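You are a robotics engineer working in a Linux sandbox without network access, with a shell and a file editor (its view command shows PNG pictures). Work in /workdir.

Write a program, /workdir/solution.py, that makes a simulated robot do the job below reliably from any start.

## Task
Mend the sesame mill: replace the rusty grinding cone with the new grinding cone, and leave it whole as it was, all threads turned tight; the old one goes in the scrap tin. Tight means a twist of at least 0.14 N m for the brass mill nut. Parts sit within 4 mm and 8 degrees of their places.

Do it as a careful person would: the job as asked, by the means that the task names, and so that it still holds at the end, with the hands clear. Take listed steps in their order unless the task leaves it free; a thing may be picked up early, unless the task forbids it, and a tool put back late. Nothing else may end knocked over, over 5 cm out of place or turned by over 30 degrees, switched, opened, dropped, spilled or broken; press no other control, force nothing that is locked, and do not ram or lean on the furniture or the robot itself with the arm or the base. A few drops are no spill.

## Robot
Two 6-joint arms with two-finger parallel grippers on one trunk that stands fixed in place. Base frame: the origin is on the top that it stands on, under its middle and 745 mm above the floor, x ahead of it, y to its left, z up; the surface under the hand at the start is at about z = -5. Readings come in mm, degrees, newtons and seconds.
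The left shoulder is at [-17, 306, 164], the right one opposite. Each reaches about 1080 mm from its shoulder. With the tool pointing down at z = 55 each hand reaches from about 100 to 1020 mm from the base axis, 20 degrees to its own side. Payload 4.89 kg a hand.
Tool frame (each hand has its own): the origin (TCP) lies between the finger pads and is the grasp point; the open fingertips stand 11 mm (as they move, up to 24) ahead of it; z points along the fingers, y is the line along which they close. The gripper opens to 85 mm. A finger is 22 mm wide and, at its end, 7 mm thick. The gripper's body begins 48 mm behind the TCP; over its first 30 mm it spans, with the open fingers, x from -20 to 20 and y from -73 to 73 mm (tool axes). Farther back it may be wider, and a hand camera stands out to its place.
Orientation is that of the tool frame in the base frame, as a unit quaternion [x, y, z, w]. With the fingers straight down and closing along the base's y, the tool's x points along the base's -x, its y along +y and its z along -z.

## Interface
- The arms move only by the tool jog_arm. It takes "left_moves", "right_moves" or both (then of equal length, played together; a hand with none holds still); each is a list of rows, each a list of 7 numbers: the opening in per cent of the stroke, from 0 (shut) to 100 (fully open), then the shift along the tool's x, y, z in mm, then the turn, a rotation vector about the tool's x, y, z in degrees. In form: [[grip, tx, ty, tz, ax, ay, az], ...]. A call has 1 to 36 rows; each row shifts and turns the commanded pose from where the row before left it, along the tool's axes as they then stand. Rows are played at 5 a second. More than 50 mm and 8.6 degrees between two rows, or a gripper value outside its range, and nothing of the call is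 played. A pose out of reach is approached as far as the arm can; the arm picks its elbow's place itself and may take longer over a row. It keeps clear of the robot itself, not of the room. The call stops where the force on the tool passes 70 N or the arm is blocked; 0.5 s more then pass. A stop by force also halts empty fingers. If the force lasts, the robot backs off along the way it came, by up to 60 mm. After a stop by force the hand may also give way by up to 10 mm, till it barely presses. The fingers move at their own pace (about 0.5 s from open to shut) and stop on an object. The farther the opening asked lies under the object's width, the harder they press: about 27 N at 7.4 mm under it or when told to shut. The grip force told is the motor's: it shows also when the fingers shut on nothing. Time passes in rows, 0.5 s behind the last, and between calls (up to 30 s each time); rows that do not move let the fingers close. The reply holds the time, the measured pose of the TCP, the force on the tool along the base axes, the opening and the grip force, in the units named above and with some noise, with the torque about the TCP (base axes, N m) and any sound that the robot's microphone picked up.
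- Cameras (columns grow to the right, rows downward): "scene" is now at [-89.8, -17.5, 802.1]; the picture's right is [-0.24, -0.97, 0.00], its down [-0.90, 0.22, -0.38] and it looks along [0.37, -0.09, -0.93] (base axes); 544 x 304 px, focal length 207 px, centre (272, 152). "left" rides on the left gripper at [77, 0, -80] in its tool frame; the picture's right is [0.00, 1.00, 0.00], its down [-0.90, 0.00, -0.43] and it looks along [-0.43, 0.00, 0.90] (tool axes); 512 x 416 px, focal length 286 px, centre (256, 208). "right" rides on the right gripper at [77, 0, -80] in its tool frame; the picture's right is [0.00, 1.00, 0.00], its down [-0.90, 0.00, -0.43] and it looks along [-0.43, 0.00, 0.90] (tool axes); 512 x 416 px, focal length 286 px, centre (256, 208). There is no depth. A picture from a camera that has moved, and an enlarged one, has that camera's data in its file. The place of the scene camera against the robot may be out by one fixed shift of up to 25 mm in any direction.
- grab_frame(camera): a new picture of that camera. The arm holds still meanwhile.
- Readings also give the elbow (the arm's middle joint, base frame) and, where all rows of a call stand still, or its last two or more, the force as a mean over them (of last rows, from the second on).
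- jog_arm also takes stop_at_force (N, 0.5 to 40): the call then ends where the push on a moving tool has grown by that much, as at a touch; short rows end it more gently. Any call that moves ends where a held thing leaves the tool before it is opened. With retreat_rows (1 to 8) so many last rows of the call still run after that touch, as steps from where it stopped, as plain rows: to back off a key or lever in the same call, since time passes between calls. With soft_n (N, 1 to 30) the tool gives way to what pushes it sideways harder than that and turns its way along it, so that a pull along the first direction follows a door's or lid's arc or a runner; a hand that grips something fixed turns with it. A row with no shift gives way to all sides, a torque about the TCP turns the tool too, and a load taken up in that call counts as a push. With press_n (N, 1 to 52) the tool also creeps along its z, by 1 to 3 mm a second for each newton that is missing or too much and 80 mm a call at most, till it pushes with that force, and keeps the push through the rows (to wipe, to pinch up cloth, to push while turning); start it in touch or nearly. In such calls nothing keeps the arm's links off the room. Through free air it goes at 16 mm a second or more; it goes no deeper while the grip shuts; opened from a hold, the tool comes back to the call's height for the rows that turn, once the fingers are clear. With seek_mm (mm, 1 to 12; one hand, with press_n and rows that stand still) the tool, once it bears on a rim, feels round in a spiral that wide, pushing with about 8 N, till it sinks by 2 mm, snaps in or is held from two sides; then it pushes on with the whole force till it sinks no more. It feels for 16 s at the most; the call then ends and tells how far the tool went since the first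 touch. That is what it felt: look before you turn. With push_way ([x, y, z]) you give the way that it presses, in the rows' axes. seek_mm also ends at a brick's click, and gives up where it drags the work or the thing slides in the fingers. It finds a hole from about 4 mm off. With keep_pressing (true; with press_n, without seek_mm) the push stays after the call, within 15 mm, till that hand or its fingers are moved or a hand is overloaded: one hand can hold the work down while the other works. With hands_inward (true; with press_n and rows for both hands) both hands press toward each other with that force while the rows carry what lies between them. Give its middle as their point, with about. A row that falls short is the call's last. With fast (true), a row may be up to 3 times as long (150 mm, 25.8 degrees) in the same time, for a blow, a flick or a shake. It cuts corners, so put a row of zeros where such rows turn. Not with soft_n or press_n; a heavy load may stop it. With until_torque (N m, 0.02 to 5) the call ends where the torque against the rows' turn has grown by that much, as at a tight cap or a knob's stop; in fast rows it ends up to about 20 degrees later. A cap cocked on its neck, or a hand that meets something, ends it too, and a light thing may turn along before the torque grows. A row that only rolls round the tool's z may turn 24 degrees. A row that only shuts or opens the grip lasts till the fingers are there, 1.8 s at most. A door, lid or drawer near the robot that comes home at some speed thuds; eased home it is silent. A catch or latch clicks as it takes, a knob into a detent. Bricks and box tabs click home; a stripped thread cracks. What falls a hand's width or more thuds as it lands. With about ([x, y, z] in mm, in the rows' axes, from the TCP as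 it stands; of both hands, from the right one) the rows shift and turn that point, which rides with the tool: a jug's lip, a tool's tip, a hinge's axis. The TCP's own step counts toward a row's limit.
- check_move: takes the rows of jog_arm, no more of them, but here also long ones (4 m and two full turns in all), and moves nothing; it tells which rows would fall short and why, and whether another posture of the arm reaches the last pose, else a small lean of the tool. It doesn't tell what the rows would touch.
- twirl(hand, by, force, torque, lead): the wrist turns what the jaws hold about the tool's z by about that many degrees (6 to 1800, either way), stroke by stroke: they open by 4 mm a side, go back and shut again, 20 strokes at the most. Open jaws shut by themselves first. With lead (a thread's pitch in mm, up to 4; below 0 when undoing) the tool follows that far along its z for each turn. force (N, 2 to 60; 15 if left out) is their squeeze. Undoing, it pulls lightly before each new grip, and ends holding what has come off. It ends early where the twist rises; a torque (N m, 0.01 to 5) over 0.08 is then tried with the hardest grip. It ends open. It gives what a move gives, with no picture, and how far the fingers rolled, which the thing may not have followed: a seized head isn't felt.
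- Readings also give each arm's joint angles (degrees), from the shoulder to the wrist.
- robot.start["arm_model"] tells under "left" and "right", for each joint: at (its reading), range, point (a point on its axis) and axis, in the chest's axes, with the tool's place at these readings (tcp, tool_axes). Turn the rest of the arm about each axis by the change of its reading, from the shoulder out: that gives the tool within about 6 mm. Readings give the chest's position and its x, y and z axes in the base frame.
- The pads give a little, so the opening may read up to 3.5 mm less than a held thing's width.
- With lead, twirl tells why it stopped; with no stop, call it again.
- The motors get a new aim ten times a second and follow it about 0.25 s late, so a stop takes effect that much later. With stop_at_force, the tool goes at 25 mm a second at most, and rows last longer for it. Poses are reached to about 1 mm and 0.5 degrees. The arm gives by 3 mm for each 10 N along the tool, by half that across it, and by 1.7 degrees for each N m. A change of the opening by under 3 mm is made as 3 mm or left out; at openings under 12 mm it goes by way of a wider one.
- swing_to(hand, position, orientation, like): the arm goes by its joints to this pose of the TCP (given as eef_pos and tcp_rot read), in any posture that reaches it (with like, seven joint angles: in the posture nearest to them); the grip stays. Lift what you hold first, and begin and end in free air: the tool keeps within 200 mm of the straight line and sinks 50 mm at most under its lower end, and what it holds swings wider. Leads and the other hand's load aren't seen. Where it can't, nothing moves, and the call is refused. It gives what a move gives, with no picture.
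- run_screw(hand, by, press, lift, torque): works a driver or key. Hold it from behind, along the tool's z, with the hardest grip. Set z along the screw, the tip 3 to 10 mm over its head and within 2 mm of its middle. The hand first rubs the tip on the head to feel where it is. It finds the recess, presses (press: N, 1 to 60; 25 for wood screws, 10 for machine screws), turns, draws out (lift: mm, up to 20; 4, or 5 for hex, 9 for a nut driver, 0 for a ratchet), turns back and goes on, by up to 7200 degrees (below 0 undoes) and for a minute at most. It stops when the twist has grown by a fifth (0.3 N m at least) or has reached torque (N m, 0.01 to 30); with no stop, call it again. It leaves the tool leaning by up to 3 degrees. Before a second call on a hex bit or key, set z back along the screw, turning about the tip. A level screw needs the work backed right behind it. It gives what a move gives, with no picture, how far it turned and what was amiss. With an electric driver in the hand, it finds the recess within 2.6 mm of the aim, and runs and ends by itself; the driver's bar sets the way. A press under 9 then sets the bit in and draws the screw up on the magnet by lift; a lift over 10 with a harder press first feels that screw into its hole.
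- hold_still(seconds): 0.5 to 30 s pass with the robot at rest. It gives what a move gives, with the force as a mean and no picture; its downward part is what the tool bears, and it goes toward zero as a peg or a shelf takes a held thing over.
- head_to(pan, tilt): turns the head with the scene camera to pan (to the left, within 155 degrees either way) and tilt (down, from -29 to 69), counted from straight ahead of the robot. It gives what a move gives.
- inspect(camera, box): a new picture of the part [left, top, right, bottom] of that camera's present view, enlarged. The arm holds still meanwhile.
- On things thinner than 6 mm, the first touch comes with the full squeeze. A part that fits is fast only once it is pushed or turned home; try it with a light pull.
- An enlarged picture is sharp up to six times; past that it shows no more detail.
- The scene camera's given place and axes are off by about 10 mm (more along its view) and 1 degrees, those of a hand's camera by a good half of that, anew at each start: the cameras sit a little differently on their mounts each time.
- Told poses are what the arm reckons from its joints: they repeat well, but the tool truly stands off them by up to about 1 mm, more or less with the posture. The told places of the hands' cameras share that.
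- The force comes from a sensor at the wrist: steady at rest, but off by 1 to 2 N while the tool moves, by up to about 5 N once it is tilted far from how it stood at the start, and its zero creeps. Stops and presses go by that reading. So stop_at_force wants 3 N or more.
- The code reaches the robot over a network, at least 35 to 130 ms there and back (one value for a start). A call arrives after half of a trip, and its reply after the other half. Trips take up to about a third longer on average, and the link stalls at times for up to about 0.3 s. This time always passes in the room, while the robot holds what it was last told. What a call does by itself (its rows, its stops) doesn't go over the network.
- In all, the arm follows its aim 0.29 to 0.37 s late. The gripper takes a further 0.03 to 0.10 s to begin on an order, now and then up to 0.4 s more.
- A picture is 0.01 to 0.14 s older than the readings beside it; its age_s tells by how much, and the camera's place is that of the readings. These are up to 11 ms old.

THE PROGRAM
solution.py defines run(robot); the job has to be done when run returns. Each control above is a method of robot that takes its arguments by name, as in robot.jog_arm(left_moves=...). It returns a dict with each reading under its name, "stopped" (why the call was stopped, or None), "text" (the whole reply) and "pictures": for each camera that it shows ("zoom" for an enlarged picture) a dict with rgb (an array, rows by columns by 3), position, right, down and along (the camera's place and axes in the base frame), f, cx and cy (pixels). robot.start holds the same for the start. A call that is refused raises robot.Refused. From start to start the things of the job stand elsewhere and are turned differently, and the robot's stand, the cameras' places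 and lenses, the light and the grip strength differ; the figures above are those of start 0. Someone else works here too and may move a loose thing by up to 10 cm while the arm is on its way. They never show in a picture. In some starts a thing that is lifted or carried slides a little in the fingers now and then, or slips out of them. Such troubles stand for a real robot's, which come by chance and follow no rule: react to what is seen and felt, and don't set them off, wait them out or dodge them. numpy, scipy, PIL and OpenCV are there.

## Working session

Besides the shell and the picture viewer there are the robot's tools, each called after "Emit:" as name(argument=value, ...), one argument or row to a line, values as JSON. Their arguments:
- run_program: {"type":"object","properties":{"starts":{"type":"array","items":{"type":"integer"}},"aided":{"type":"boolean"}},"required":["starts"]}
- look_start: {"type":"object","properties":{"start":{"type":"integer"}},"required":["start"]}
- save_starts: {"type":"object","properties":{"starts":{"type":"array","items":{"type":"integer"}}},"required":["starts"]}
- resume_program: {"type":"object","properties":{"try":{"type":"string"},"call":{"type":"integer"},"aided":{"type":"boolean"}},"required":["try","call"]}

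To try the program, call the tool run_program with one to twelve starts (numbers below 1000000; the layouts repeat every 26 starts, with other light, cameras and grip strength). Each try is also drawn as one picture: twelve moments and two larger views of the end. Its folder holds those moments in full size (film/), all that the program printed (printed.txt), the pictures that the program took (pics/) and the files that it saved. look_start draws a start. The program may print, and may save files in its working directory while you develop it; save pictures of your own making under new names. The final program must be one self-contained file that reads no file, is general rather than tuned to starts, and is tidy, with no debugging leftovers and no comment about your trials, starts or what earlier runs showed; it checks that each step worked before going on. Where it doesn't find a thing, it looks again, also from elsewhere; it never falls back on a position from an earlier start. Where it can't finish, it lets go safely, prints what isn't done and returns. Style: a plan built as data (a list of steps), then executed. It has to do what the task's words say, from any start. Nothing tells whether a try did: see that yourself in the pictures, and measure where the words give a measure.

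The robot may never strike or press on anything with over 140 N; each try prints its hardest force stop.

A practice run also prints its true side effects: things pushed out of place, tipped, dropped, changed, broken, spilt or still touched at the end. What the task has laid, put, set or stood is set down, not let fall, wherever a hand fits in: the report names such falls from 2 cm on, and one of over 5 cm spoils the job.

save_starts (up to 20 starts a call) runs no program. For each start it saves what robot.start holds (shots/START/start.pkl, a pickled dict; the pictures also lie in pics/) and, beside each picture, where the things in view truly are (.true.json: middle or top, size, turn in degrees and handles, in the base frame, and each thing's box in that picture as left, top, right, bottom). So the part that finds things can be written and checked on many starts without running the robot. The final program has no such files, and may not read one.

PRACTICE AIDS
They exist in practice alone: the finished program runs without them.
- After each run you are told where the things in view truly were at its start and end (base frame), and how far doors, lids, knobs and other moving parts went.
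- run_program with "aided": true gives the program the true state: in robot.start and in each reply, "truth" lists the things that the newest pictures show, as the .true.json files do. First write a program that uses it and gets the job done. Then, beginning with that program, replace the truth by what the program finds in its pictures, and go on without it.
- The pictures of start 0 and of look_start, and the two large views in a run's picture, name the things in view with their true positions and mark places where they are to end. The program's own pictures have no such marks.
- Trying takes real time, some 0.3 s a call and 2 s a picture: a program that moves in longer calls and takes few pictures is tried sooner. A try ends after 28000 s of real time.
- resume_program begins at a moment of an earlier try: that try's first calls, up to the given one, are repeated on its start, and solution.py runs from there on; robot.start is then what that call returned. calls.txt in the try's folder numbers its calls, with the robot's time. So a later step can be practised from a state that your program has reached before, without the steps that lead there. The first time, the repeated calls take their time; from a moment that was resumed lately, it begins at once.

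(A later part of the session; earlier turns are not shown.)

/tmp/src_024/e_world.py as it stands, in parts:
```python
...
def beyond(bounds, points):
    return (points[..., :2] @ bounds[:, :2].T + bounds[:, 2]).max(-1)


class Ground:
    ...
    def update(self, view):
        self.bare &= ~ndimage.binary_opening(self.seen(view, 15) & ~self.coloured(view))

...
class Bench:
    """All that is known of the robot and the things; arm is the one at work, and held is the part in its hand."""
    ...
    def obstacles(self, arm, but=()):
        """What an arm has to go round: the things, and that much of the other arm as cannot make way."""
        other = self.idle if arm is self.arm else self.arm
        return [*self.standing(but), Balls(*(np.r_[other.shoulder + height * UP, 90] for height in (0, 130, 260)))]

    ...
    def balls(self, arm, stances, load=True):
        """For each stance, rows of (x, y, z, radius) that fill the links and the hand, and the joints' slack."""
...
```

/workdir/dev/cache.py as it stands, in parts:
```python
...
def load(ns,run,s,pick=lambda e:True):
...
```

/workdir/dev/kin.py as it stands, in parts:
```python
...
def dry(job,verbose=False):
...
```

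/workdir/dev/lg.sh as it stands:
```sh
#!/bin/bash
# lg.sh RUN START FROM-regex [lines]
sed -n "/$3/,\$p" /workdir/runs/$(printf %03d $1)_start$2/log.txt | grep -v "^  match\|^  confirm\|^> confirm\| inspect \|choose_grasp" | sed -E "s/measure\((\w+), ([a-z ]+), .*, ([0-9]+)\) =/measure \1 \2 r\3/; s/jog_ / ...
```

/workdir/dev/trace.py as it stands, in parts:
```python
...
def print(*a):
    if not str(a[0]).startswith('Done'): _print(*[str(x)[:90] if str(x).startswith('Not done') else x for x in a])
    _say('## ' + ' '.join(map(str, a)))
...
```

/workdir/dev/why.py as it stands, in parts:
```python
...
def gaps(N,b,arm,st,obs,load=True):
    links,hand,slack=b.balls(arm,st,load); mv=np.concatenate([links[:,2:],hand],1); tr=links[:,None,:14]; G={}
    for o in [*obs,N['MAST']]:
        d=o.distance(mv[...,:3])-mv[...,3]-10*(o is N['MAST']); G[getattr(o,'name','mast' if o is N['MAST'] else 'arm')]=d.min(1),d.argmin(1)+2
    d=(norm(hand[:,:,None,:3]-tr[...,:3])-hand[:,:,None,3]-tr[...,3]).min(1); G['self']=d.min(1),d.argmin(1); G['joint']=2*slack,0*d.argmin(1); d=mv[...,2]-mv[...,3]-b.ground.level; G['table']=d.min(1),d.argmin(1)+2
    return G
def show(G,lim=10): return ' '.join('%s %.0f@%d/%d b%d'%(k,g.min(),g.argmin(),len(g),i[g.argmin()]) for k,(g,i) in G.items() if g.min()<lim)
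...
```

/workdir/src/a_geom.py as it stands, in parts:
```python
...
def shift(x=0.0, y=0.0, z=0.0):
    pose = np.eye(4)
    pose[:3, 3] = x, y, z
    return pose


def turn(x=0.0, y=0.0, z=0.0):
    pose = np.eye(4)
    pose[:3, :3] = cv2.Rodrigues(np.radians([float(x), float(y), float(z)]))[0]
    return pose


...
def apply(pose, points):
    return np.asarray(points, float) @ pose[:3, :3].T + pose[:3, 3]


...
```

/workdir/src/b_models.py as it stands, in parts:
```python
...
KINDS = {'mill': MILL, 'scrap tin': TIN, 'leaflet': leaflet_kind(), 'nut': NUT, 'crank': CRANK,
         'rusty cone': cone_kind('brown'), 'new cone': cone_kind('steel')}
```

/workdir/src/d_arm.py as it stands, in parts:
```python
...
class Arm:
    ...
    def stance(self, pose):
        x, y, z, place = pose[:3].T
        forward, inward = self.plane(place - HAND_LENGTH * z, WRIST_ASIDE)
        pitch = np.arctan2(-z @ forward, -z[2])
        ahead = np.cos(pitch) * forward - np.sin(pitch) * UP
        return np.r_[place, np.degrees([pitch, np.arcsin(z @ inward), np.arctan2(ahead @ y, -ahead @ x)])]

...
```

```bash
cd /workdir && dev/lg.sh 25 8 "## DROP" 48 200
```

```text
## DROP nut
## Setback: left the tool.
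> recover()
 #104 t203.1 l7 g0  [380.9,-20.0,255.8] F[0.1,-0.1,-0.4] M[0.03,0.01,-0.02] w0.0 f27.3 r148.5  
> take(nut,on the table)
> reach_for(nut,on the table)
> find(nut)
> travel((380.47 -20.79 300.00 y-99.7 t180.0)
 #105 t205.0 l5 g0  [380.7,-20.1,299.9] F[0.3,-0.9,0.2] M[0.14,0.04,-0.02] w0.0 f27.3 r119.6  
 #106 grab_frame {'camera': 'left'} 
 measure left nut r35 [(302.50 62.99 9.02 y-178.7 t179.6),0.76]
 spot(left,nut) = (302.50 62.99 9.02 y-178.7 t179.6)
> travel((335.56 123.87 76.60 y-118.9 t134.7)
 #108 t212.5 l20 g52  [336.2,123.0,76.2] F[1.0,-1.7,-1.9] M[-0.03,0.28,-0.17] w44.1 f0.0 r54.0  
 measure left nut r12 [(302.09 62.22 8.77 y-167.4 t179.6),0.74]
> travel((338.78 95.57 90.73 y42.8 t149.7)
 #110 t222.8 l36 g52  [338.3,95.4,162.5] F[0.2,-1.2,-1.4] M[0.07,0.17,-0.07] w44.1 f0.1 r-125.9  
 #111 t224.1 l3 g52  [338.6,95.5,90.7] F[0.2,-1.0,-1.2] M[0.04,0.16,-0.06] w44.1 f0.1 r-125.8  
 #112 t228.0 l4 g52 {S} [307.9,68.4,21.3] F[0.0,-1.5,-1.0] M[0.12,0.13,-0.08] w44.1 f0.1 r-120.6  
 reach_for(nut,on the table) = 30
 #113 t229.4 l2 g0  [308.5,68.3,21.4] F[0.6,-1.4,-1.1] M[0.1,0.19,-0.1] w30.0 f35.0 r-120.7  
 TRUE brass mill nut ([302.0,62.0,1.0],174.0,180)
 #114 t230.9 l4 g0  [308.3,68.2,67.7] F[0.2,-1.0,-2.1] M[0.03,0.18,-0.1] w30.0 f34.7 r-120.6  
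 TRUE brass mill nut ([302.0,62.0,47.0],174.0,180)
> put(nut,on the table)
 measure_hold() = True hold [-0.27  0.07 15.08] rv [29.19  0.06]
> travel((359.95 262.16 61.17 y90.1 t120.6)
 #116 t240.3 l36 g0  [359.9,262.5,186.6] F[0.6,4.0,-2.5] M[-0.16,-0.02,0.09] w30.0 f35.0 r-36.7  
 TRUE brass mill nut ([360.0,283.0,178.0],-180.0,90)
 #117 t241.8 l4 g0  [359.9,262.6,60.8] F[0.6,3.8,-1.6] M[-0.24,-0.03,0.08] w30.0 f34.8 r-36.9  
 TRUE brass mill nut ([360.0,283.0,52.0],-180.0,90)
 measure_hold() = True hold [-0.53  0.09 14.73] rv [29.15  0.17]
 #119 grab_frame {'camera': 'left'} 
 #120 t243.4 l1 g0  [359.8,262.5,61.0] F[0.6,3.9,-1.7] M[-0.23,-0.03,0.08] w30.0 f35.0 r-36.9  
 #121 t245.8 l2 g0 {S} [359.9,262.7,20.5] F[0.6,3.7,-2.2] M[-0.15,-0.02,0.09] w30.0 f34.8 r-36.9  
 TRUE brass mill nut ([360.0,284.0,12.0],-180.0,90)
 #122 t246.7 l1 g0  [359.9,262.7,20.6] F[0.6,3.3,-2.0] M[-0.13,-0.02,0.07] w30.0 f34.4 r-36.9  
 #123 t248.0 l3 g0  [359.9,262.7,20.6] F[0.4,3.0,-2.0] M[-0.11,-0.03,0.06] w30.0 f34.7 r-36.9  
 #124 t249.6 l4 g0 {S} [359.6,262.7,16.5] F[-0.4,3.6,3.0] M[-0.09,-0.04,0.05] w30.0 f34.8 r-36.8  
 TRUE brass mill nut ([360.0,284.0,8.0],180.0,90)
 #125 t250.9 l3 g0  [359.6,262.7,16.5] F[-0.4,4.0,3.1] M[-0.11,-0.04,0.06] w30.0 f34.7 r-36.8  
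 lower((359.93 262.59 16.20 y90.3 t120.6),0.00) = True
> let_go()
 #126 t252.6 l2 g54  [359.6,262.7,16.5] F[0.5,3.4,-1.0] M[-0.18,-0.03,0.09] w45.6 f0.2 r-36.7  
 TRUE brass mill nut ([365.0,284.0,6.0],180.0,90)
 #127 t254.1 l4 g54  [359.8,193.7,56.0] F[0.8,3.8,-2.0] M[-0.09,0.02,0.09] w45.6 f0.1 r-30.3  
 measure left nut r12 [(364.89 275.29 7.63 y179.1 t89.5),0.82]
> take(nut,on the table)
```

View /workdir/runs/025_start8/film.png

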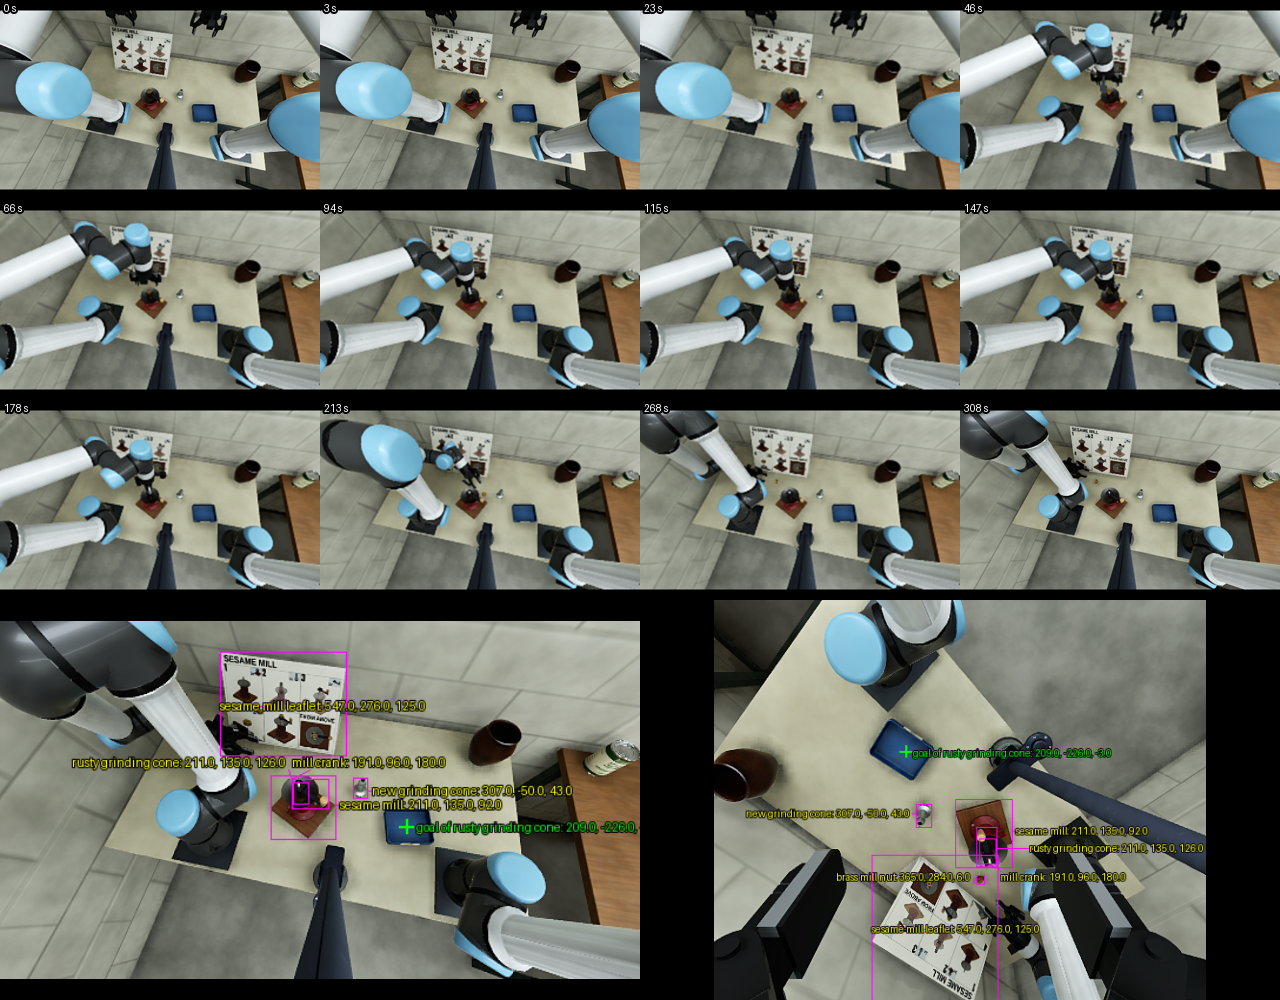

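```bash
cd /workdir && dev/lg.sh 25 8 "#127 " 26 200; echo; echo START4; grep -B8 -A8 "arm was blocked" runs/025_start4/log.txt | grep -v "match(\|inspect" | cut -c1-230 | head -20; echo START9;  grep -B9 -A5 "arm was blocked" runs/025_start9/log.txt | grep -v "match(\|inspect"| cut -c1-230 | head -20
```

```text
 #127 t254.1 l4 g54  [359.8,193.7,56.0] F[0.8,3.8,-2.0] M[-0.09,0.02,0.09] w45.6 f0.1 r-30.3  
 measure left nut r12 [(364.89 275.29 7.63 y179.1 t89.5),0.82]
> take(nut,on the table)
> reach_for(nut,on the table)
> travel((365.55 381.08 34.08 y-85.6 t105.5)
 #129 t264.4 l36 g52  [364.1,362.6,339.5] F[2.2,-2.7,-4.0] M[-0.45,0.4,-0.42] w45.6 f0.3 r8.1  
 #130 t267.9 l14 g52  [364.8,381.4,34.4] F[3.7,-1.8,-4.2] M[-0.55,0.28,-0.53] w45.6 f0.1 r11.9  
 measure left nut r12 [(364.63 276.88 7.36 y-113.9 t90.6),0.79]
> travel((365.29 383.15 31.20 y-89.2 t104.4)
 #132 t271.2 l2 g52  [365.6,382.9,31.4] F[3.8,-2.8,-4.1] M[-0.52,0.24,-0.54] w45.6 f0.0 r10.2  
 #133 t273.6 l4 g52 {S} [365.6,351.4,23.3] F[3.9,-2.8,-3.9] M[-0.51,0.24,-0.55] w45.6 f0.1 r11.5 STOP stopped in row 3 (left hand): the force on the tool changed by as much as was asked
## Setback: the fingers met something at the nut.
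> recover()
 #134 t275.7 l7 g52  [365.5,351.4,103.3] F[3.1,-1.6,-4.7] M[-0.66,0.22,-0.44] w45.6 f0.0 r11.5  
> take(nut,on the table)
> reach_for(nut,on the table)
> travel((365.29 383.15 31.20 y-89.2 t104.4)
 #135 t278.3 l3 g52  [365.2,382.8,31.0] F[3.7,-2.9,-4.3] M[-0.54,0.25,-0.52] w45.6 f0.0 r10.1  
 measure left nut r12 [(364.63 276.32 6.98 y-101.8 t90.6),0.77]
> travel((365.10 382.57 30.87 y-89.8 t104.4)
 #137 t281.9 l2 g52  [365.2,382.7,31.1] F[3.9,-2.6,-4.2] M[-0.52,0.25,-0.55] w45.6 f0.1 r10.2  
 #138 t284.2 l4 g52 {S} [365.7,351.7,23.1] F[3.5,-3.4,-2.0] M[-0.39,0.17,-0.49] w45.6 f0.1 r11.6 STOP stopped in row 3 (left hand): the force on the tool changed by as much as was asked
## Setback: the fingers met something at the nut.
> recover()
 #139 t286.3 l7 g52  [365.2,352.2,103.8] F[3.2,-2.2,-5.1] M[-0.68,0.23,-0.47] w45.6 f0.0 r11.5  
> take(nut,on the table)

START4
  measure(left, new cone, [(363.68 -157.58 -7.23 y0.0 t0.0) ..204], 35) = [(335.06 -127.74 20.63 y-145.2 t99.1), 0.62]
  spot(left, new cone) = (335.06 -127.74 20.63 y-145.2 t99.1)
  choose_grasp(new cone, on the mill) = [(-12.16 -5.15 77.55 y-157.5 t120.0), 24]
> travel((440.90 -201.65 83.53 y142.4 t140.9), [(398.74 -173.93 21.46 y142.4 t140.9)])
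     #176 t330.6 jog_ l25 g45  [434.1, -199.5, 88.9] F[0.0, 1.1, 0.4] M[-0.13, -0.09, 0.12] w38.1 f0.1 r9.2 STOP stopped in row 25 (left hand): the arm was blocked; the commanded pose is now the measured one ['the left forearm lea
## Setback: stopped in row 25 (left hand): the arm was blocked; the commanded pose is now the measured one.
> recover()
     #177 t332.6 jog_ l7 g45  [434.1, -200.2, 168.5] F[-0.1, 1.5, -0.1] M[-0.15, -0.06, 0.13] w38.1 f0.1 r9.3  ['the left forearm leant on something, up to 21 N']
> take(new cone, on the mill)
> reach_for(new cone, on the mill)
  choose_grasp(new cone, on the mill) = [(-10.71 -4.44 68.89 y22.5 t75.0), 24]
> travel((386.67 -161.47 100.74 y144.3 t173.7), [(391.66 -168.69 21.22 y144.3 t173.7)])
     #178 t336.4 jog_ l11 g45  [386.4, -161.0, 100.8] F[0.6, -0.4, 0.7] M[0.05, 0.11, -0.01] w38.1 f0.0 r13.2  ['the left forearm leant on something, up to 7 N']
> confirm(new cone)
START9
  measure_hold() = True hold [-1.17 16.09 72.1 ] rv [-50.46   1.26]
     #261 grab_frame {'camera': 'left'} 
     #262 t530.0 jog_ l3 g0  [446.0, -175.8, 71.1] F[-3.5, -1.0, -3.7] M[0.12, -0.61, 0.19] w24.0 f34.8 r39.1  
          TRUE mill crank ([467.0, -222.0, 55.0], 89.0, 18)
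     #263 t532.4 jog_ l2 g0 {'stop_at_force': 10.0} [446.6, -177.0, 35.6] F[-4.0, -0.9, -3.8] M[0.1, -0.69, 0.17] w24.0 f34.7 r39.1  ['the left forearm leant on something, up to 67 N']
          TRUE mill crank ([468.0, -223.0, 20.0], 89.0, 18)
          TRUE rusty grinding cone ([123.0, -162.0, 47.0], -143.0, 0)
          TRUE scrap tin ([123.0, -148.0, -3.0], -113.0, None)
          TRUE scrap tin ([123.0, -148.0, 8.0], -113.0, 0)
     #264 t533.4 jog_ l1 g0  [446.8, -178.0, 36.0] F[-4.0, -1.3, -3.8] M[0.11, -0.67, 0.22] w24.0 f35.3 r39.1 STOP stopped in row 1 (left hand): the arm was blocked (forearm on something outside); the commanded pose is now the mea
          TRUE mill crank ([468.0, -224.0, 21.0], 89.0, 18)
          TRUE rusty grinding cone ([123.0, -163.0, 47.0], -143.0, 0)
          TRUE scrap tin ([123.0, -149.0, -3.0], -113.0, None)
          TRUE scrap tin ([123.0, -149.0, 8.0], -113.0, 0)
## Setback: stopped in row 1 (left hand): the arm was blocked (forearm on something outside); the commanded pose is now the measured one.
> recover()
     #265 t535.1 jog_ l7 g0  [446.6, -177.8, 89.1] F[-3.9, -1.2, -3.5] M[0.08, -0.77, 0.21] w0.0 f28.1 r39.1 STOP stopped in row 5 (left hand): the held thing left the tool; the commanded pose is now the measured one ['the left fo
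          TRUE mill crank ([464.0, -222.0, 15.0], 105.0, 0)
## Setback: stopped in row 5 (left hand): the held thing left the tool; the commanded pose is now the measured one.
> recover()
```

```bash
cd /workdir && cat > dev/gap.py <<'E'
"""gap.py RUN START calls...: model gaps with the true poses"""
import sys,pickle; sys.path.insert(0,'/workdir/dev')
from why import *
run,s=int(sys.argv[1]),int(sys.argv[2]); calls=list(map(int,sys.argv[3:]))
rec=pickle.load(open(f'/workdir/runs/{run:03d}_start{s}/rec.pkl','rb'))
class R: start={**rec[0][2],'pictures':{k:{**p,'rgb':cv2.imdecode(p['rgb'],1)} for k,p in rec[0][2]['pictures'].items()}}
N=globals(); b=Bench(R); T={}
for i,(name,k,rep) in enumerate(rec):
    if not isinstance(rep,dict): continue
    b.link.readings.update({a:v for a,v in rep.items() if a!='pictures'}); t=rep.get('truth')
    for x in (t['things'] if isinstance(t,dict) else t or []): T[x['name']]=x
    if i in calls:
        z=T['sesame mill']['centre'][2]-99.5; b.ground.level=z
        for n,kk in {'mill':'sesame mill','scrap tin':'scrap tin','leaflet':'sesame mill leaflet','new cone':'new grinding cone','rusty cone':'rusty grinding cone','crank':'mill crank'}.items():
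            if kk in T:
                t=T[kk]; c=t.get('centre',t.get('top')); a=turn(z=t['yaw']); K=KINDS[n]
                b.things[n].pose=shift(c[0],c[1],z)@a if n in('leaflet','mill','scrap tin') else shift(*(c-apply(a,K.shape.middle)))@a
        arm=b.idle if 'left_moves' in k else b.arm; st=arm.stance(arm.pose)[None]; arm.opening=arm.width
        print(i,st[0],rep[arm.name+'_joint angles'],'elbow',rep[arm.name+'_elbow'],show(gaps(N,b,arm,st,b.obstacles(arm)),45))
        print('   ',b.balls(arm,st)[0][0,-11:].round(0).astype(int).tolist()); print('   ',[l for l in rep['text'].split('\n') if 'lean' in l or 'touch' in l])
E
python dev/gap.py 25 8 133; python dev/gap.py 25 4 176; python dev/gap.py 25 9 262 263; grep -h "leant" runs/02[3-5]*/log.txt | cut -c1-60 | wc -l; grep -l "leant" runs/*/log.txt; ls runs/025_start9/film; dev/lg.sh 25 9 "#25[0-2] " 30 200
```

```text
133 [366. 351.  23.  72.  37. -11.] [-51.1, 23.9, 0.0, 138.6, 90.9, 52.6, 11.5] elbow [174.1, 549.9, 552.9] leaflet 33@0/1 b41 joint 43@0/1 b0 table 14@0/1 b34
    [[230, 504, 553, 68], [174, 549, 553, 68], [188, 568, 478, 50], [200, 582, 418, 50], [212, 597, 358, 50], [224, 612, 298, 50], [236, 626, 239, 50], [238, 649, 179, 50], [293, 605, 179, 50], [344, 558, 190, 50], [356, 573, 131, 50]]
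    []
176 [ 434. -200.   89.   37.    7.   -9.] [45.6, 63.1, 0.0, 29.3, 55.0, 82.5, 9.2] elbow [320.2, 144.0, 356.0] crank 28@0/1 b26 new cone 30@0/1 b28 joint 39@0/1 b0
    [[268, 93, 357, 68], [320, 144, 357, 68], [375, 88, 354, 50], [418, 43, 351, 50], [462, -1, 348, 50], [506, -46, 346, 50], [550, -91, 343, 50], [602, -127, 340, 50], [552, -176, 340, 50], [496, -218, 348, 50], [531, -253, 310, 50]]
    ['the left forearm leant on something, up to 78 N']
262 [ 446. -176.   71.  -42.  -50.  -39.] [61.3, 48.1, 0.0, 98.8, 188.8, 140.5, 39.1] elbow [205.9, 138.9, 448.2] mill 35@0/1 b19 scrap tin 37@0/1 b24 crank -1@0/1 b26 rusty cone 27@0/1 b25 new cone 43@0/1 b20 joint 39@0/1 b0 table 14@0/1 b47
    [[142, 104, 447, 68], [206, 139, 447, 68], [226, 101, 382, 50], [243, 71, 329, 50], [259, 41, 276, 50], [276, 11, 224, 50], [292, -19, 171, 50], [319, -43, 119, 50], [258, -77, 119, 50], [193, -102, 111, 50], [215, -142, 152, 50]]
    []
263 [ 447. -177.   36.  -42.  -50.  -39.] [61.3, 52.5, 0.0, 97.7, 192.5, 140.4, 39.1] elbow [216.1, 120.9, 423.2] mill 21@0/1 b22 scrap tin 1@0/1 b24 crank -1@0/1 b26 rusty cone 14@0/1 b46 new cone 26@0/1 b19 joint 39@0/1 b0 table -22@0/1 b47
    [[152, 86, 423, 68], [216, 121, 423, 68], [234, 87, 355, 50], [249, 60, 300, 50], [264, 32, 246, 50], [279, 5, 191, 50], [294, -22, 137, 50], [320, -44, 82, 50], [258, -77, 82, 50], [193, -103, 74, 50], [215, -143, 116, 50]]
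    ['the left forearm leant on something, up to 67 N']
9
runs/015_start5/log.txt
runs/017_start0/log.txt
runs/018_start0/log.txt
runs/018_start15/log.txt
runs/021_start121/log.txt
runs/022_start0/log.txt
runs/023_start0/log.txt
runs/025_start4/log.txt
runs/025_start9/log.txt
00_0s.png
01_18s.png
02_59s.png
03_103s.png
04_147s.png
05_205s.png
06_263s.png
07_387s.png
08_537s.png
09_666s.png
10_778s.png
11_877s.png
 #250 t504.7 l16 g44  [419.6,-167.9,83.1] F[-0.7,-0.5,-2.3] M[0.23,-0.08,-0.08] w36.8 f0.0 r-45.7  
 measure left crank r12 [(354.34 -54.02 9.36 y-16.8 t84.6),0.68]
> travel((419.04 -170.07 83.25 y68.2 t140.0)
 #252 t509.5 l2 g44  [419.5,-170.1,83.0] F[-0.3,-0.2,-2.6] M[0.23,-0.04,-0.07] w36.8 f0.0 r-45.2  
 #253 t513.5 l4 g44 {S} [427.4,-119.0,22.5] F[-0.9,-0.5,-2.4] M[0.25,-0.11,-0.1] w36.8 f0.0 r-47.7  
 reach_for(crank,on the mill) = 23
 #254 t514.9 l2 g0  [427.4,-119.0,22.5] F[-0.9,-0.7,-1.6] M[0.26,-0.09,-0.05] w24.0 f34.8 r-47.7  
 TRUE mill crank ([387.0,-87.0,9.0],-17.0,83)
 #255 t516.5 l4 g0  [427.3,-118.7,68.4] F[-0.5,-0.6,-3.9] M[0.26,-0.11,-0.07] w24.0 f34.9 r-47.7  
 TRUE mill crank ([387.0,-86.0,55.0],-17.0,83)
> put(crank,on the mill)
 TRUE mill crank ([387.0,-87.0,55.0],-17.0,83)
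 measure_hold() = False hold [17.29  0.   43.76] rv [-40.5   -0.04]
> travel((491.29 -159.93 81.22 y179.9 t135.0)
 #258 t526.4 l29 g0  [492.0,-159.9,80.7] F[-3.0,-1.2,-3.3] M[0.14,-0.57,0.19] w24.0 f34.7 r44.0  
 TRUE mill crank ([509.0,-206.0,59.0],90.0,1)
 TRUE mill crank ([509.0,-206.0,60.0],90.0,1)
 measure_hold() = True hold [-1.17 16.09 72.1 ] rv [-50.46   1.26]
 #261 grab_frame {'camera': 'left'} 
 #262 t530.0 l3 g0  [446.0,-175.8,71.1] F[-3.5,-1.0,-3.7] M[0.12,-0.61,0.19] w24.0 f34.8 r39.1  
 TRUE mill crank ([467.0,-222.0,55.0],89.0,18)
 #263 t532.4 l2 g0 {S} [446.6,-177.0,35.6] F[-4.0,-0.9,-3.8] M[0.1,-0.69,0.17] w24.0 f34.7 r39.1  ['the left forearm leant on something,up to 67 N']
 TRUE mill crank ([468.0,-223.0,20.0],89.0,18)
 TRUE rusty grinding cone ([123.0,-162.0,47.0],-143.0,0)
 TRUE scrap tin ([123.0,-148.0,-3.0],-113.0,None)
 TRUE scrap tin ([123.0,-148.0,8.0],-113.0,0)
 #264 t533.4 l1 g0  [446.8,-178.0,36.0] F[-4.0,-1.3,-3.8] M[0.11,-0.67,0.22] w24.0 f35.3 r39.1 STOP stopped in row 1 (left hand): the arm was blocked (forearm on something outside)
 TRUE mill crank ([468.0,-224.0,21.0],89.0,18)
 TRUE rusty grinding cone ([123.0,-163.0,47.0],-143.0,0)
 TRUE scrap tin ([123.0,-149.0,-3.0],-113.0,None)
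```

```bash
cd /workdir && grep -B2 "leant" runs/023_start0/log.txt | grep -v "TRUE\|match" | cut -c1-260 | head -12; dev/lg.sh 25 8 "#139 " 30 200 | grep "{S}"; python - <<'E'
import pickle,cv2,numpy as np,glob
rec=pickle.load(open('/workdir/runs/025_start8/rec.pkl','rb'))
print(rec[133][2]['text'][:900].split('truth')[0]); print(rec[133][1])
f=sorted(glob.glob('/workdir/runs/025_start8/film/*')); print(f)
a=cv2.imread(f[-1]); print(a.shape); h,w=a.shape[:2]
cv2.imwrite('/tmp/m.png',cv2.resize(a[int(.1*h):int(.7*h),int(.15*w):int(.6*w)],None,fx=4,fy=4,interpolation=cv2.INTER_CUBIC))
E
```

```text
> travel((201.72 -210.32 278.05 y146.2 t157.2), [(238.59 -255.15 329.73 y115.9 t180.0) ..7])
     #22 t43.1 jog_ l18 g100  [201.6, -210.7, 278.2] F[0.8, -0.5, -0.4] M[0.09, 0.06, -0.04] w85.2 f0.1 r31.2  ['the left upper arm leant on something, up to 4 N']
--
> travel((234.43 -257.40 264.25 y-109.5 t180.0), [(234.43 -257.40 329.25 y115.5 t180.0) ..7])
     #24 t45.9 jog_ r5 g100  [-7.1, -214.6, 710.3] F[0.3, 0.3, 0.2] M[-0.03, 0.02, 0.01] w85.2 f0.1 r-12.4  ['the right upper arm leant on something, up to 11 N']
--
## Done: measure the mill.
> travel((16.22 -181.65 300.00 y-21.3 t180.0))
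     #34 t70.6 jog_ l7 g100  [16.2, -181.0, 300.6] F[0.8, 0.0, -0.3] M[0.04, 0.12, 0.0] w85.2 f0.1 r-120.0  ['the left upper arm leant on something, up to 5 N']
 #143 t294.9 l4 g52 {S} [365.2,343.3,22.0] F[2.8,-2.5,-4.4] M[-0.56,0.23,-0.42] w45.6 f0.1 r12.4 STOP stopped in row 3 (left hand): the force on the tool changed by as much as was asked
 #148 t305.5 l4 g52 {S} [365.1,349.3,23.0] F[3.5,-2.4,-3.7] M[-0.5,0.26,-0.5] w45.6 f0.1 r13.0 STOP stopped in row 3 (left hand): the force on the tool changed by as much as was asked
time: 273.6
left_eef_pos: [365.6, 351.4, 23.3]
left_tcp_rot: [0.559, -0.559, 0.432, 0.434]
left_force: [3.9, -2.8, -3.9]
left_moment: [-0.51, 0.24, -0.55]
left_grip_width: 45.6
left_finger_force: 0.1
left_joint angles: [-51.1, 23.9, 0.0, 138.6, 90.9, 52.6, 11.5]
left_elbow: [174.1, 549.9, 552.9]
right_eef_pos: [-7.7, -214.6, 710.3]
right_tcp_rot: [-0.391, 0.92, -0.002, 0.0]
right_force: [0.4, -0.5, 0.1]
right_moment: [0.08, 0.08, 0.0]
right_grip_width: 85.1
right_finger_force: 0.1
right_joint angles: [70.2, -8.6, 0.0, 28.6, 19.9, 90.2, 24.1]
right_elbow: [31.9, -477.0, 583.8]
left joints allow a turn about the tool's z of: [180.0, -160.0]
chest position: [-0.0, -0.1, 164.0]
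chest axes: [[1.0, 0.0, 0.0], [0.0, 1.0, 0.0], [0.0, 0.0, 1.0]]
head pan, tilt: [10.4, 66.4]
stopped in row 3 (left hand): the force on the tool changed by as much as was asked; the commanded pose now lies on the row'
{'left_moves': [[51.7647, -0.0206, 0.0346, 19.9876, -0.0104, -0.003, -0.001], [51.7647, -0.0195, 0.031, 19.9876, -0.0104, -0.003, -0.001], [51.7647, -0.0185, 0.0274, 19.9876, -0.0104, -0.003, -0.001], [51.7647, -0.0174, 0.0238, 19.9876, -0.0104, -0.003, -0.001]], 'stop_at_force': 10.0}
['/workdir/runs/025_start8/film/00_0s.png', '/workdir/runs/025_start8/film/01_3s.png', '/workdir/runs/025_start8/film/02_23s.png', '/workdir/runs/025_start8/film/03_46s.png', '/workdir/runs/025_start8/film/04_66s.png', '/workdir/runs/025_start8/film/05_94s.png', '/workdir/runs/025_start8/film/06_115s.png', '/workdir/runs/025_start8/film/07_147s.png', '/workdir/runs/025_start8/film/08_178s.png', '/workdir/runs/025_start8/film/09_213s.png', '/workdir/runs/025_start8/film/10_268s.png', '/workdir/runs/025_start8/film/11_308s.png']
(400, 640, 3)
```

View /tmp/m.png

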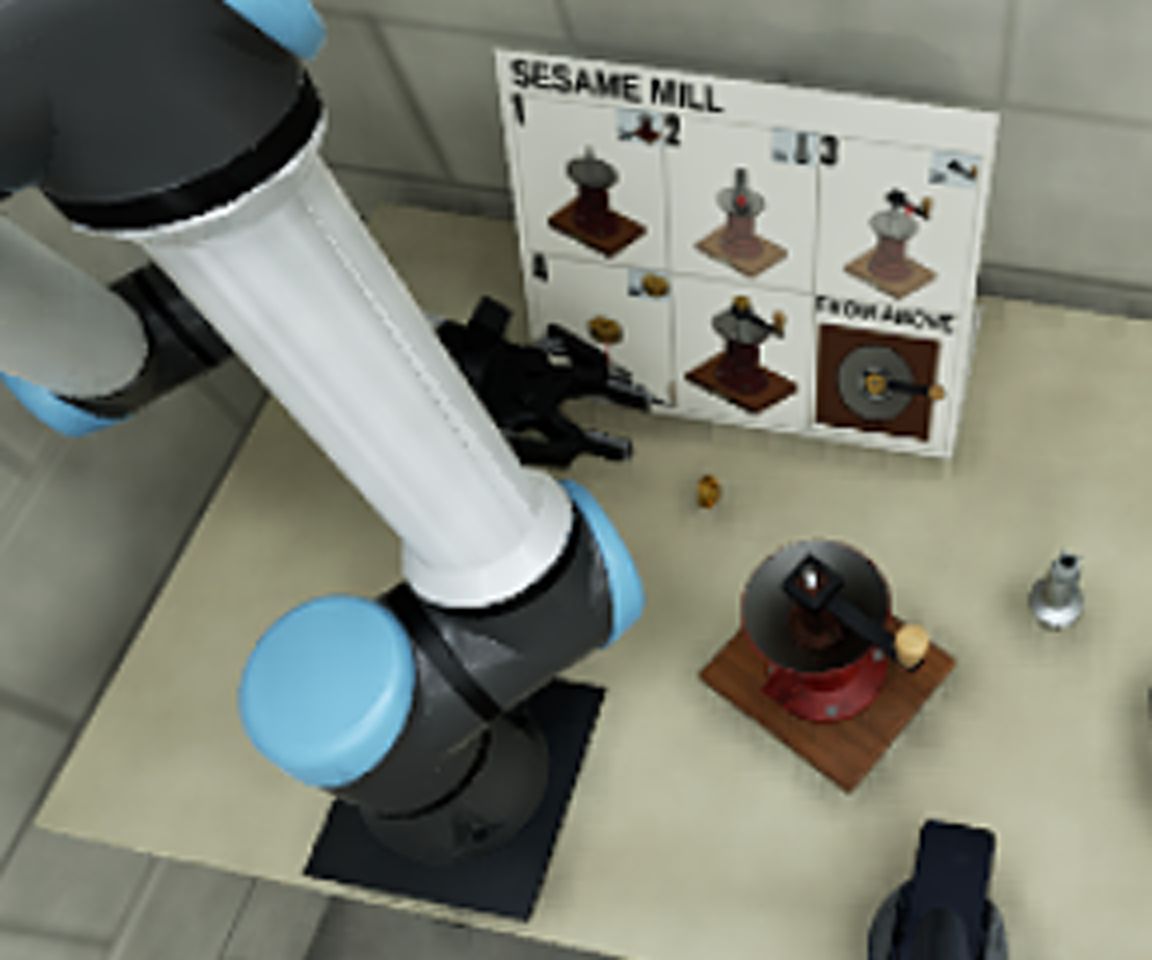

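```bash
cd /workdir && python dev/gap.py 23 0 22 23 24 33 34 | grep -v "^    \[\[" ; grep "TRUE" runs/023_start0/log.txt | grep -i "leaflet\|crock\|tin\|sesame mill (" | head; grep -n "jog_" runs/023_start0/log.txt | head -14 | cut -c1-160
```

```text
22 [ 202. -211.  278.  -22.   -6.  -31.] [67.8, 11.0, 0.0, 96.4, 129.3, 96.5, 31.2] elbow [83.9, 342.0, 581.1] 
    ['the left upper arm leant on something, up to 4 N']
          TRUE sesame mill ([238.0, -258.0, 95.0], 89.0, 0)
          TRUE scrap tin ([290.0, 25.0, -1.0], 53.0, None)
          TRUE scrap tin ([290.0, 25.0, 10.0], 53.0, 0)
          TRUE sesame mill leaflet ([-155.0, -313.0, 128.0], 98.0, 0)
          TRUE sesame mill leaflet ([-169.0, -323.0, 128.0], 95.0, 0)
51:     #17 t31.1 jog_ r13 g100  [66.5, -203.7, 710.4] F[0.7, -0.3, -0.3] M[0.05, 0.08, -0.01] w85.2 f0.0 r-12.1  
52:     #18 t34.3 jog_ l12 g100  [240.2, -242.9, 326.7] F[0.3, 0.5, -0.2] M[-0.04, 0.06, 0.0] w85.2 f0.1 r0.1  
57:     #20 t37.9 jog_ l10 g100  [282.9, -224.7, 280.9] F[0.1, -0.8, 0.3] M[0.09, 0.01, -0.04] w85.2 f0.1 r-35.4  
61:     #22 t43.1 jog_ l18 g100  [201.6, -210.7, 278.2] F[0.8, -0.5, -0.4] M[0.09, 0.06, -0.04] w85.2 f0.1 r31.2  ['the left upper arm leant on something, up to
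66:     #24 t45.9 jog_ r5 g100  [-7.1, -214.6, 710.3] F[0.3, 0.3, 0.2] M[-0.03, 0.02, 0.01] w85.2 f0.1 r-12.4  ['the right upper arm leant on something, up to 1
68:     #25 t52.5 jog_ l29 g100  [234.0, -258.0, 264.7] F[0.4, 0.1, 0.2] M[-0.01, 0.08, 0.0] w85.2 f0.1 r135.0  
72:     #27 t56.6 jog_ l13 g100  [239.6, -262.4, 265.6] F[0.4, 0.1, -0.2] M[0.0, 0.05, 0.01] w85.2 f0.2 r45.1  
76:     #29 t60.7 jog_ l13 g100  [234.9, -259.0, 265.8] F[0.2, 0.1, -0.1] M[0.0, 0.04, 0.0] w85.2 f0.2 r-45.0  
80:     #31 t66.0 jog_ l19 g100  [238.7, -254.9, 265.2] F[0.1, 0.1, 0.1] M[0.0, 0.02, 0.01] w85.2 f0.1 r-135.1  
89:     #34 t70.6 jog_ l7 g100  [16.2, -181.0, 300.6] F[0.8, 0.0, -0.3] M[0.04, 0.12, 0.0] w85.2 f0.1 r-120.0  ['the left upper arm leant on something, up to 5 
102:     #36 t76.5 jog_ l7 g56  [239.1, -258.9, 287.4] F[0.4, -0.1, 0.1] M[0.0, 0.09, 0.0] w48.4 f0.0 r-120.3  
115:     #39 t79.4 jog_ l2 g56  [239.2, -258.9, 287.4] F[0.1, -0.3, 0.1] M[0.03, 0.04, 0.0] w48.4 f0.1 r-120.3  
116:     #40 t83.4 jog_ l4 g56 {'stop_at_force': 10.0} [239.5, -258.0, 206.8] F[0.3, 0.2, 0.0] M[-0.03, 0.05, 0.02] w48.4 f0.0 r-120.4  
119:     #41 t84.7 jog_ l2 g48  [239.6, -258.1, 206.9] F[0.6, 0.2, 0.0] M[-0.02, 0.1, 0.03] w41.2 f0.0 r-119.9  Traceback (most recent call last):
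  File "/workdir/dev/gap.py", line 19, in <module>
    print(i,st[0],rep[arm.name+'_joint angles'],'elbow',rep[arm.name+'_elbow'],show(gaps(N,b,arm,st,b.obstacles(arm)),45))
                  ~~~^^^^^^^^^^^^^^^^^^^^^^^^^^
KeyError: 'right_joint angles'
```

View /workdir/runs/023_start0/film.png

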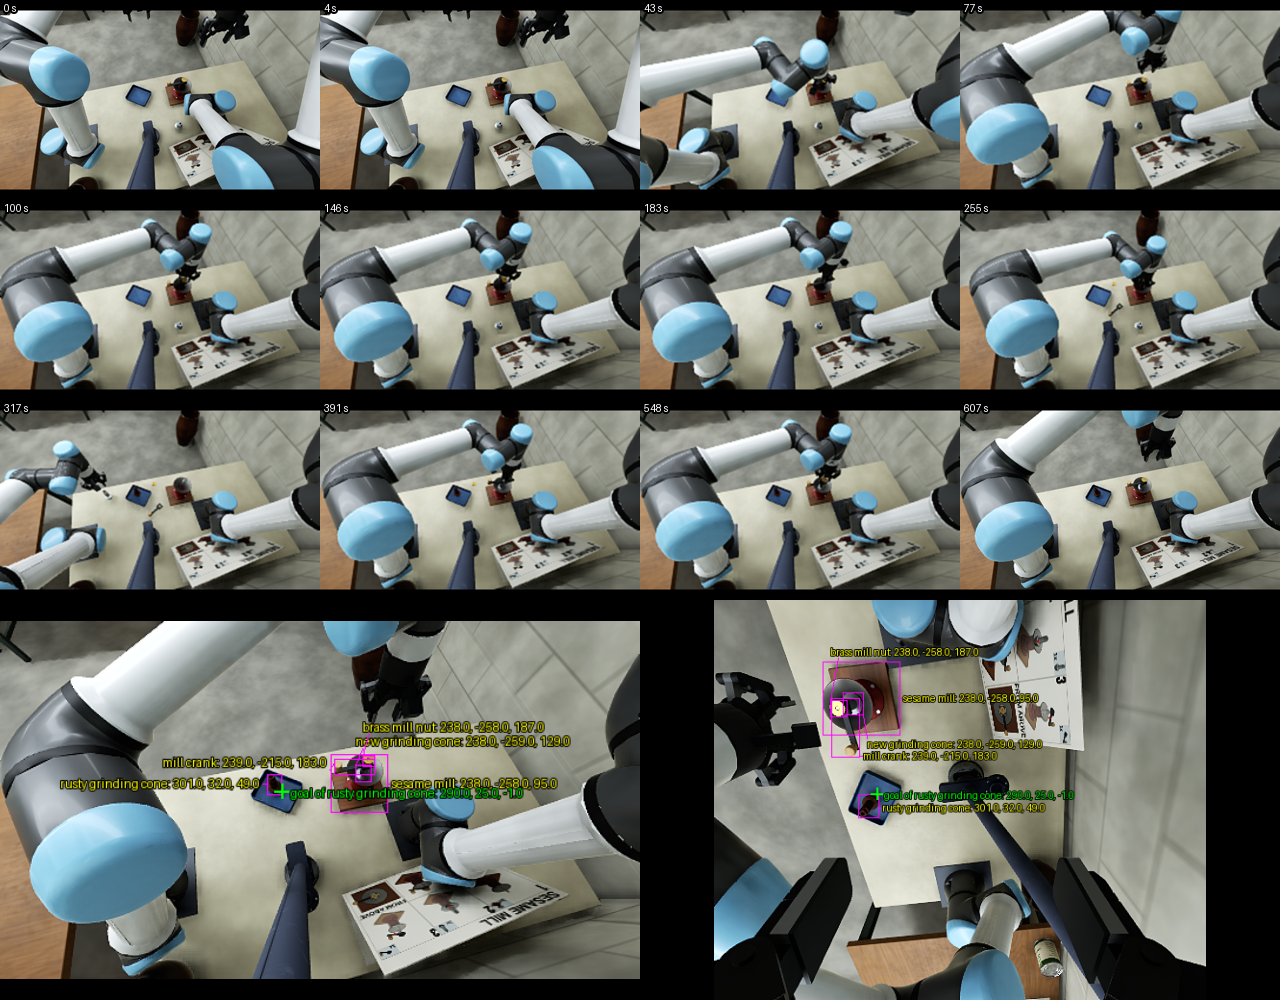

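```bash
cd /workdir && cat > /tmp/t7.py <<'E'
import sys; sys.path.insert(0,'/workdir/dev')
from why import *
def go(s):
    N,rob,B,out=dry((s,0),True); f=N['follow']; W={}
    def follow(arm,c):
        if c is not None:
            b=B[0]; l,h,_=b.balls(arm,N['stepped'](c)); m=np.concatenate([l[:,2:],h],1); d=beyond(b.ground.walls,m)+m[...,3]; i=np.unravel_index(d.argmax(),d.shape)
            W[arm.name]=max(W.get(arm.name,(-999,)),(int(d.max()),m[i][:3].astype(int).tolist(),int(i[1])+2))
        f(arm,c)
    N['follow']=follow; N['run'](rob); b=B[0]; x=np.arange(200,900.); edge=x[beyond(b.ground.outline,np.c_[x,0*x-127])<0].max(); e2=x[beyond(b.ground.walls,np.c_[x,0*x-127])<0].max()
    return s,int(edge),int(e2),W,out
for r in Pool(2).imap(go,range(26)): print(*r,flush=True)
E
OMP_NUM_THREADS=1 timeout 570 python /tmp/t7.py
```

```text
0 409 634 {'right': (0, [-216, -353, 479], 16), 'left': (24, [551, 93, 610], 22)} []
1 652 652 {'left': (-46, [528, 305, 619], 46), 'right': (-63, [-153, -392, 560], 14)} []
2 685 685 {'left': (-30, [-186, 396, 541], 14), 'right': (-46, [585, -228, 620], 46)} []
3 612 637 {'right': (-58, [-158, -362, 554], 14), 'left': (-13, [422, 276, 648], 22)} []
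4 635 635 {'right': (-60, [457, -354, 830], 46), 'left': (-26, [473, 381, 620], 22)} []
5 624 647 {'left': (-37, [546, 128, 595], 46), 'right': (-35, [447, -488, 600], 22)} []
6 634 634 {'left': (-39, [-176, 332, 538], 14), 'right': (-68, [-148, -398, 563], 14)} []
7 627 627 {'left': (-23, [414, 422, 597], 22), 'right': (-2, [-146, -597, 523], 14)} []
8 644 644 {'left': (-26, [-189, 420, 539], 14), 'right': (-69, [-147, -402, 564], 14)} []
9 646 646 {'left': (-38, [-178, 377, 545], 14), 'right': (-66, [-150, -401, 563], 14)} []
10 658 658 {'right': (-61, [-155, -335, 551], 14), 'left': (-14, [-197, 465, 532], 14)} []
11 657 657 {'left': (-25, [412, 518, 475], 33), 'right': (-38, [587, 20, 322], 41)} []
12 598 624 {'left': (-20, [512, 504, 482], 33), 'right': (-21, [-135, -581, 537], 14)} []
13 570 603 {'left': (-68, [-146, 429, 565], 14), 'right': (-37, [529, -288, 633], 46)} []
14 581 581 {'left': (-25, [410, 520, 405], 33), 'right': (-25, [-157, -543, 539], 14)} []
15 598 598 {'left': (-1, [-215, 380, 485], 16), 'right': (-29, [-171, -504, 542], 14)} []
16 425 555 {'right': (-20, [451, -541, 485], 41), 'left': (-37, [472, 52, 660], 46)} []
17 615 615 {'right': (-88, [-127, -419, 574], 14), 'left': (-12, [414, 699, 452], 33)} []
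18 624 644 {'left': (-44, [-172, 369, 547], 14), 'right': (-37, [551, -264, 596], 46)} []
19 673 673 {'left': (-35, [405, 444, 502], 33), 'right': (-52, [-154, -480, 556], 14)} []
20 656 656 {'left': (-37, [428, 419, 503], 33), 'right': (-48, [558, -52, 621], 46)} []
21 648 648 {'left': (-70, [-146, 352, 559], 14), 'right': (-52, [-164, -357, 550], 14)} []
22 619 619 {'left': (-15, [457, 604, 420], 33), 'right': (-27, [-175, -494, 541], 14)} []
23 596 596 {'left': (-30, [-183, 442, 543], 14), 'right': (-70, [-146, -402, 565], 14)} []
24 690 690 {'left': (-36, [-180, 374, 543], 14), 'right': (-49, [-167, -355, 548], 14)} []
25 690 690 {'left': (-27, [-189, 395, 539], 14), 'right': (-65, [-151, -377, 560], 14)} []
```

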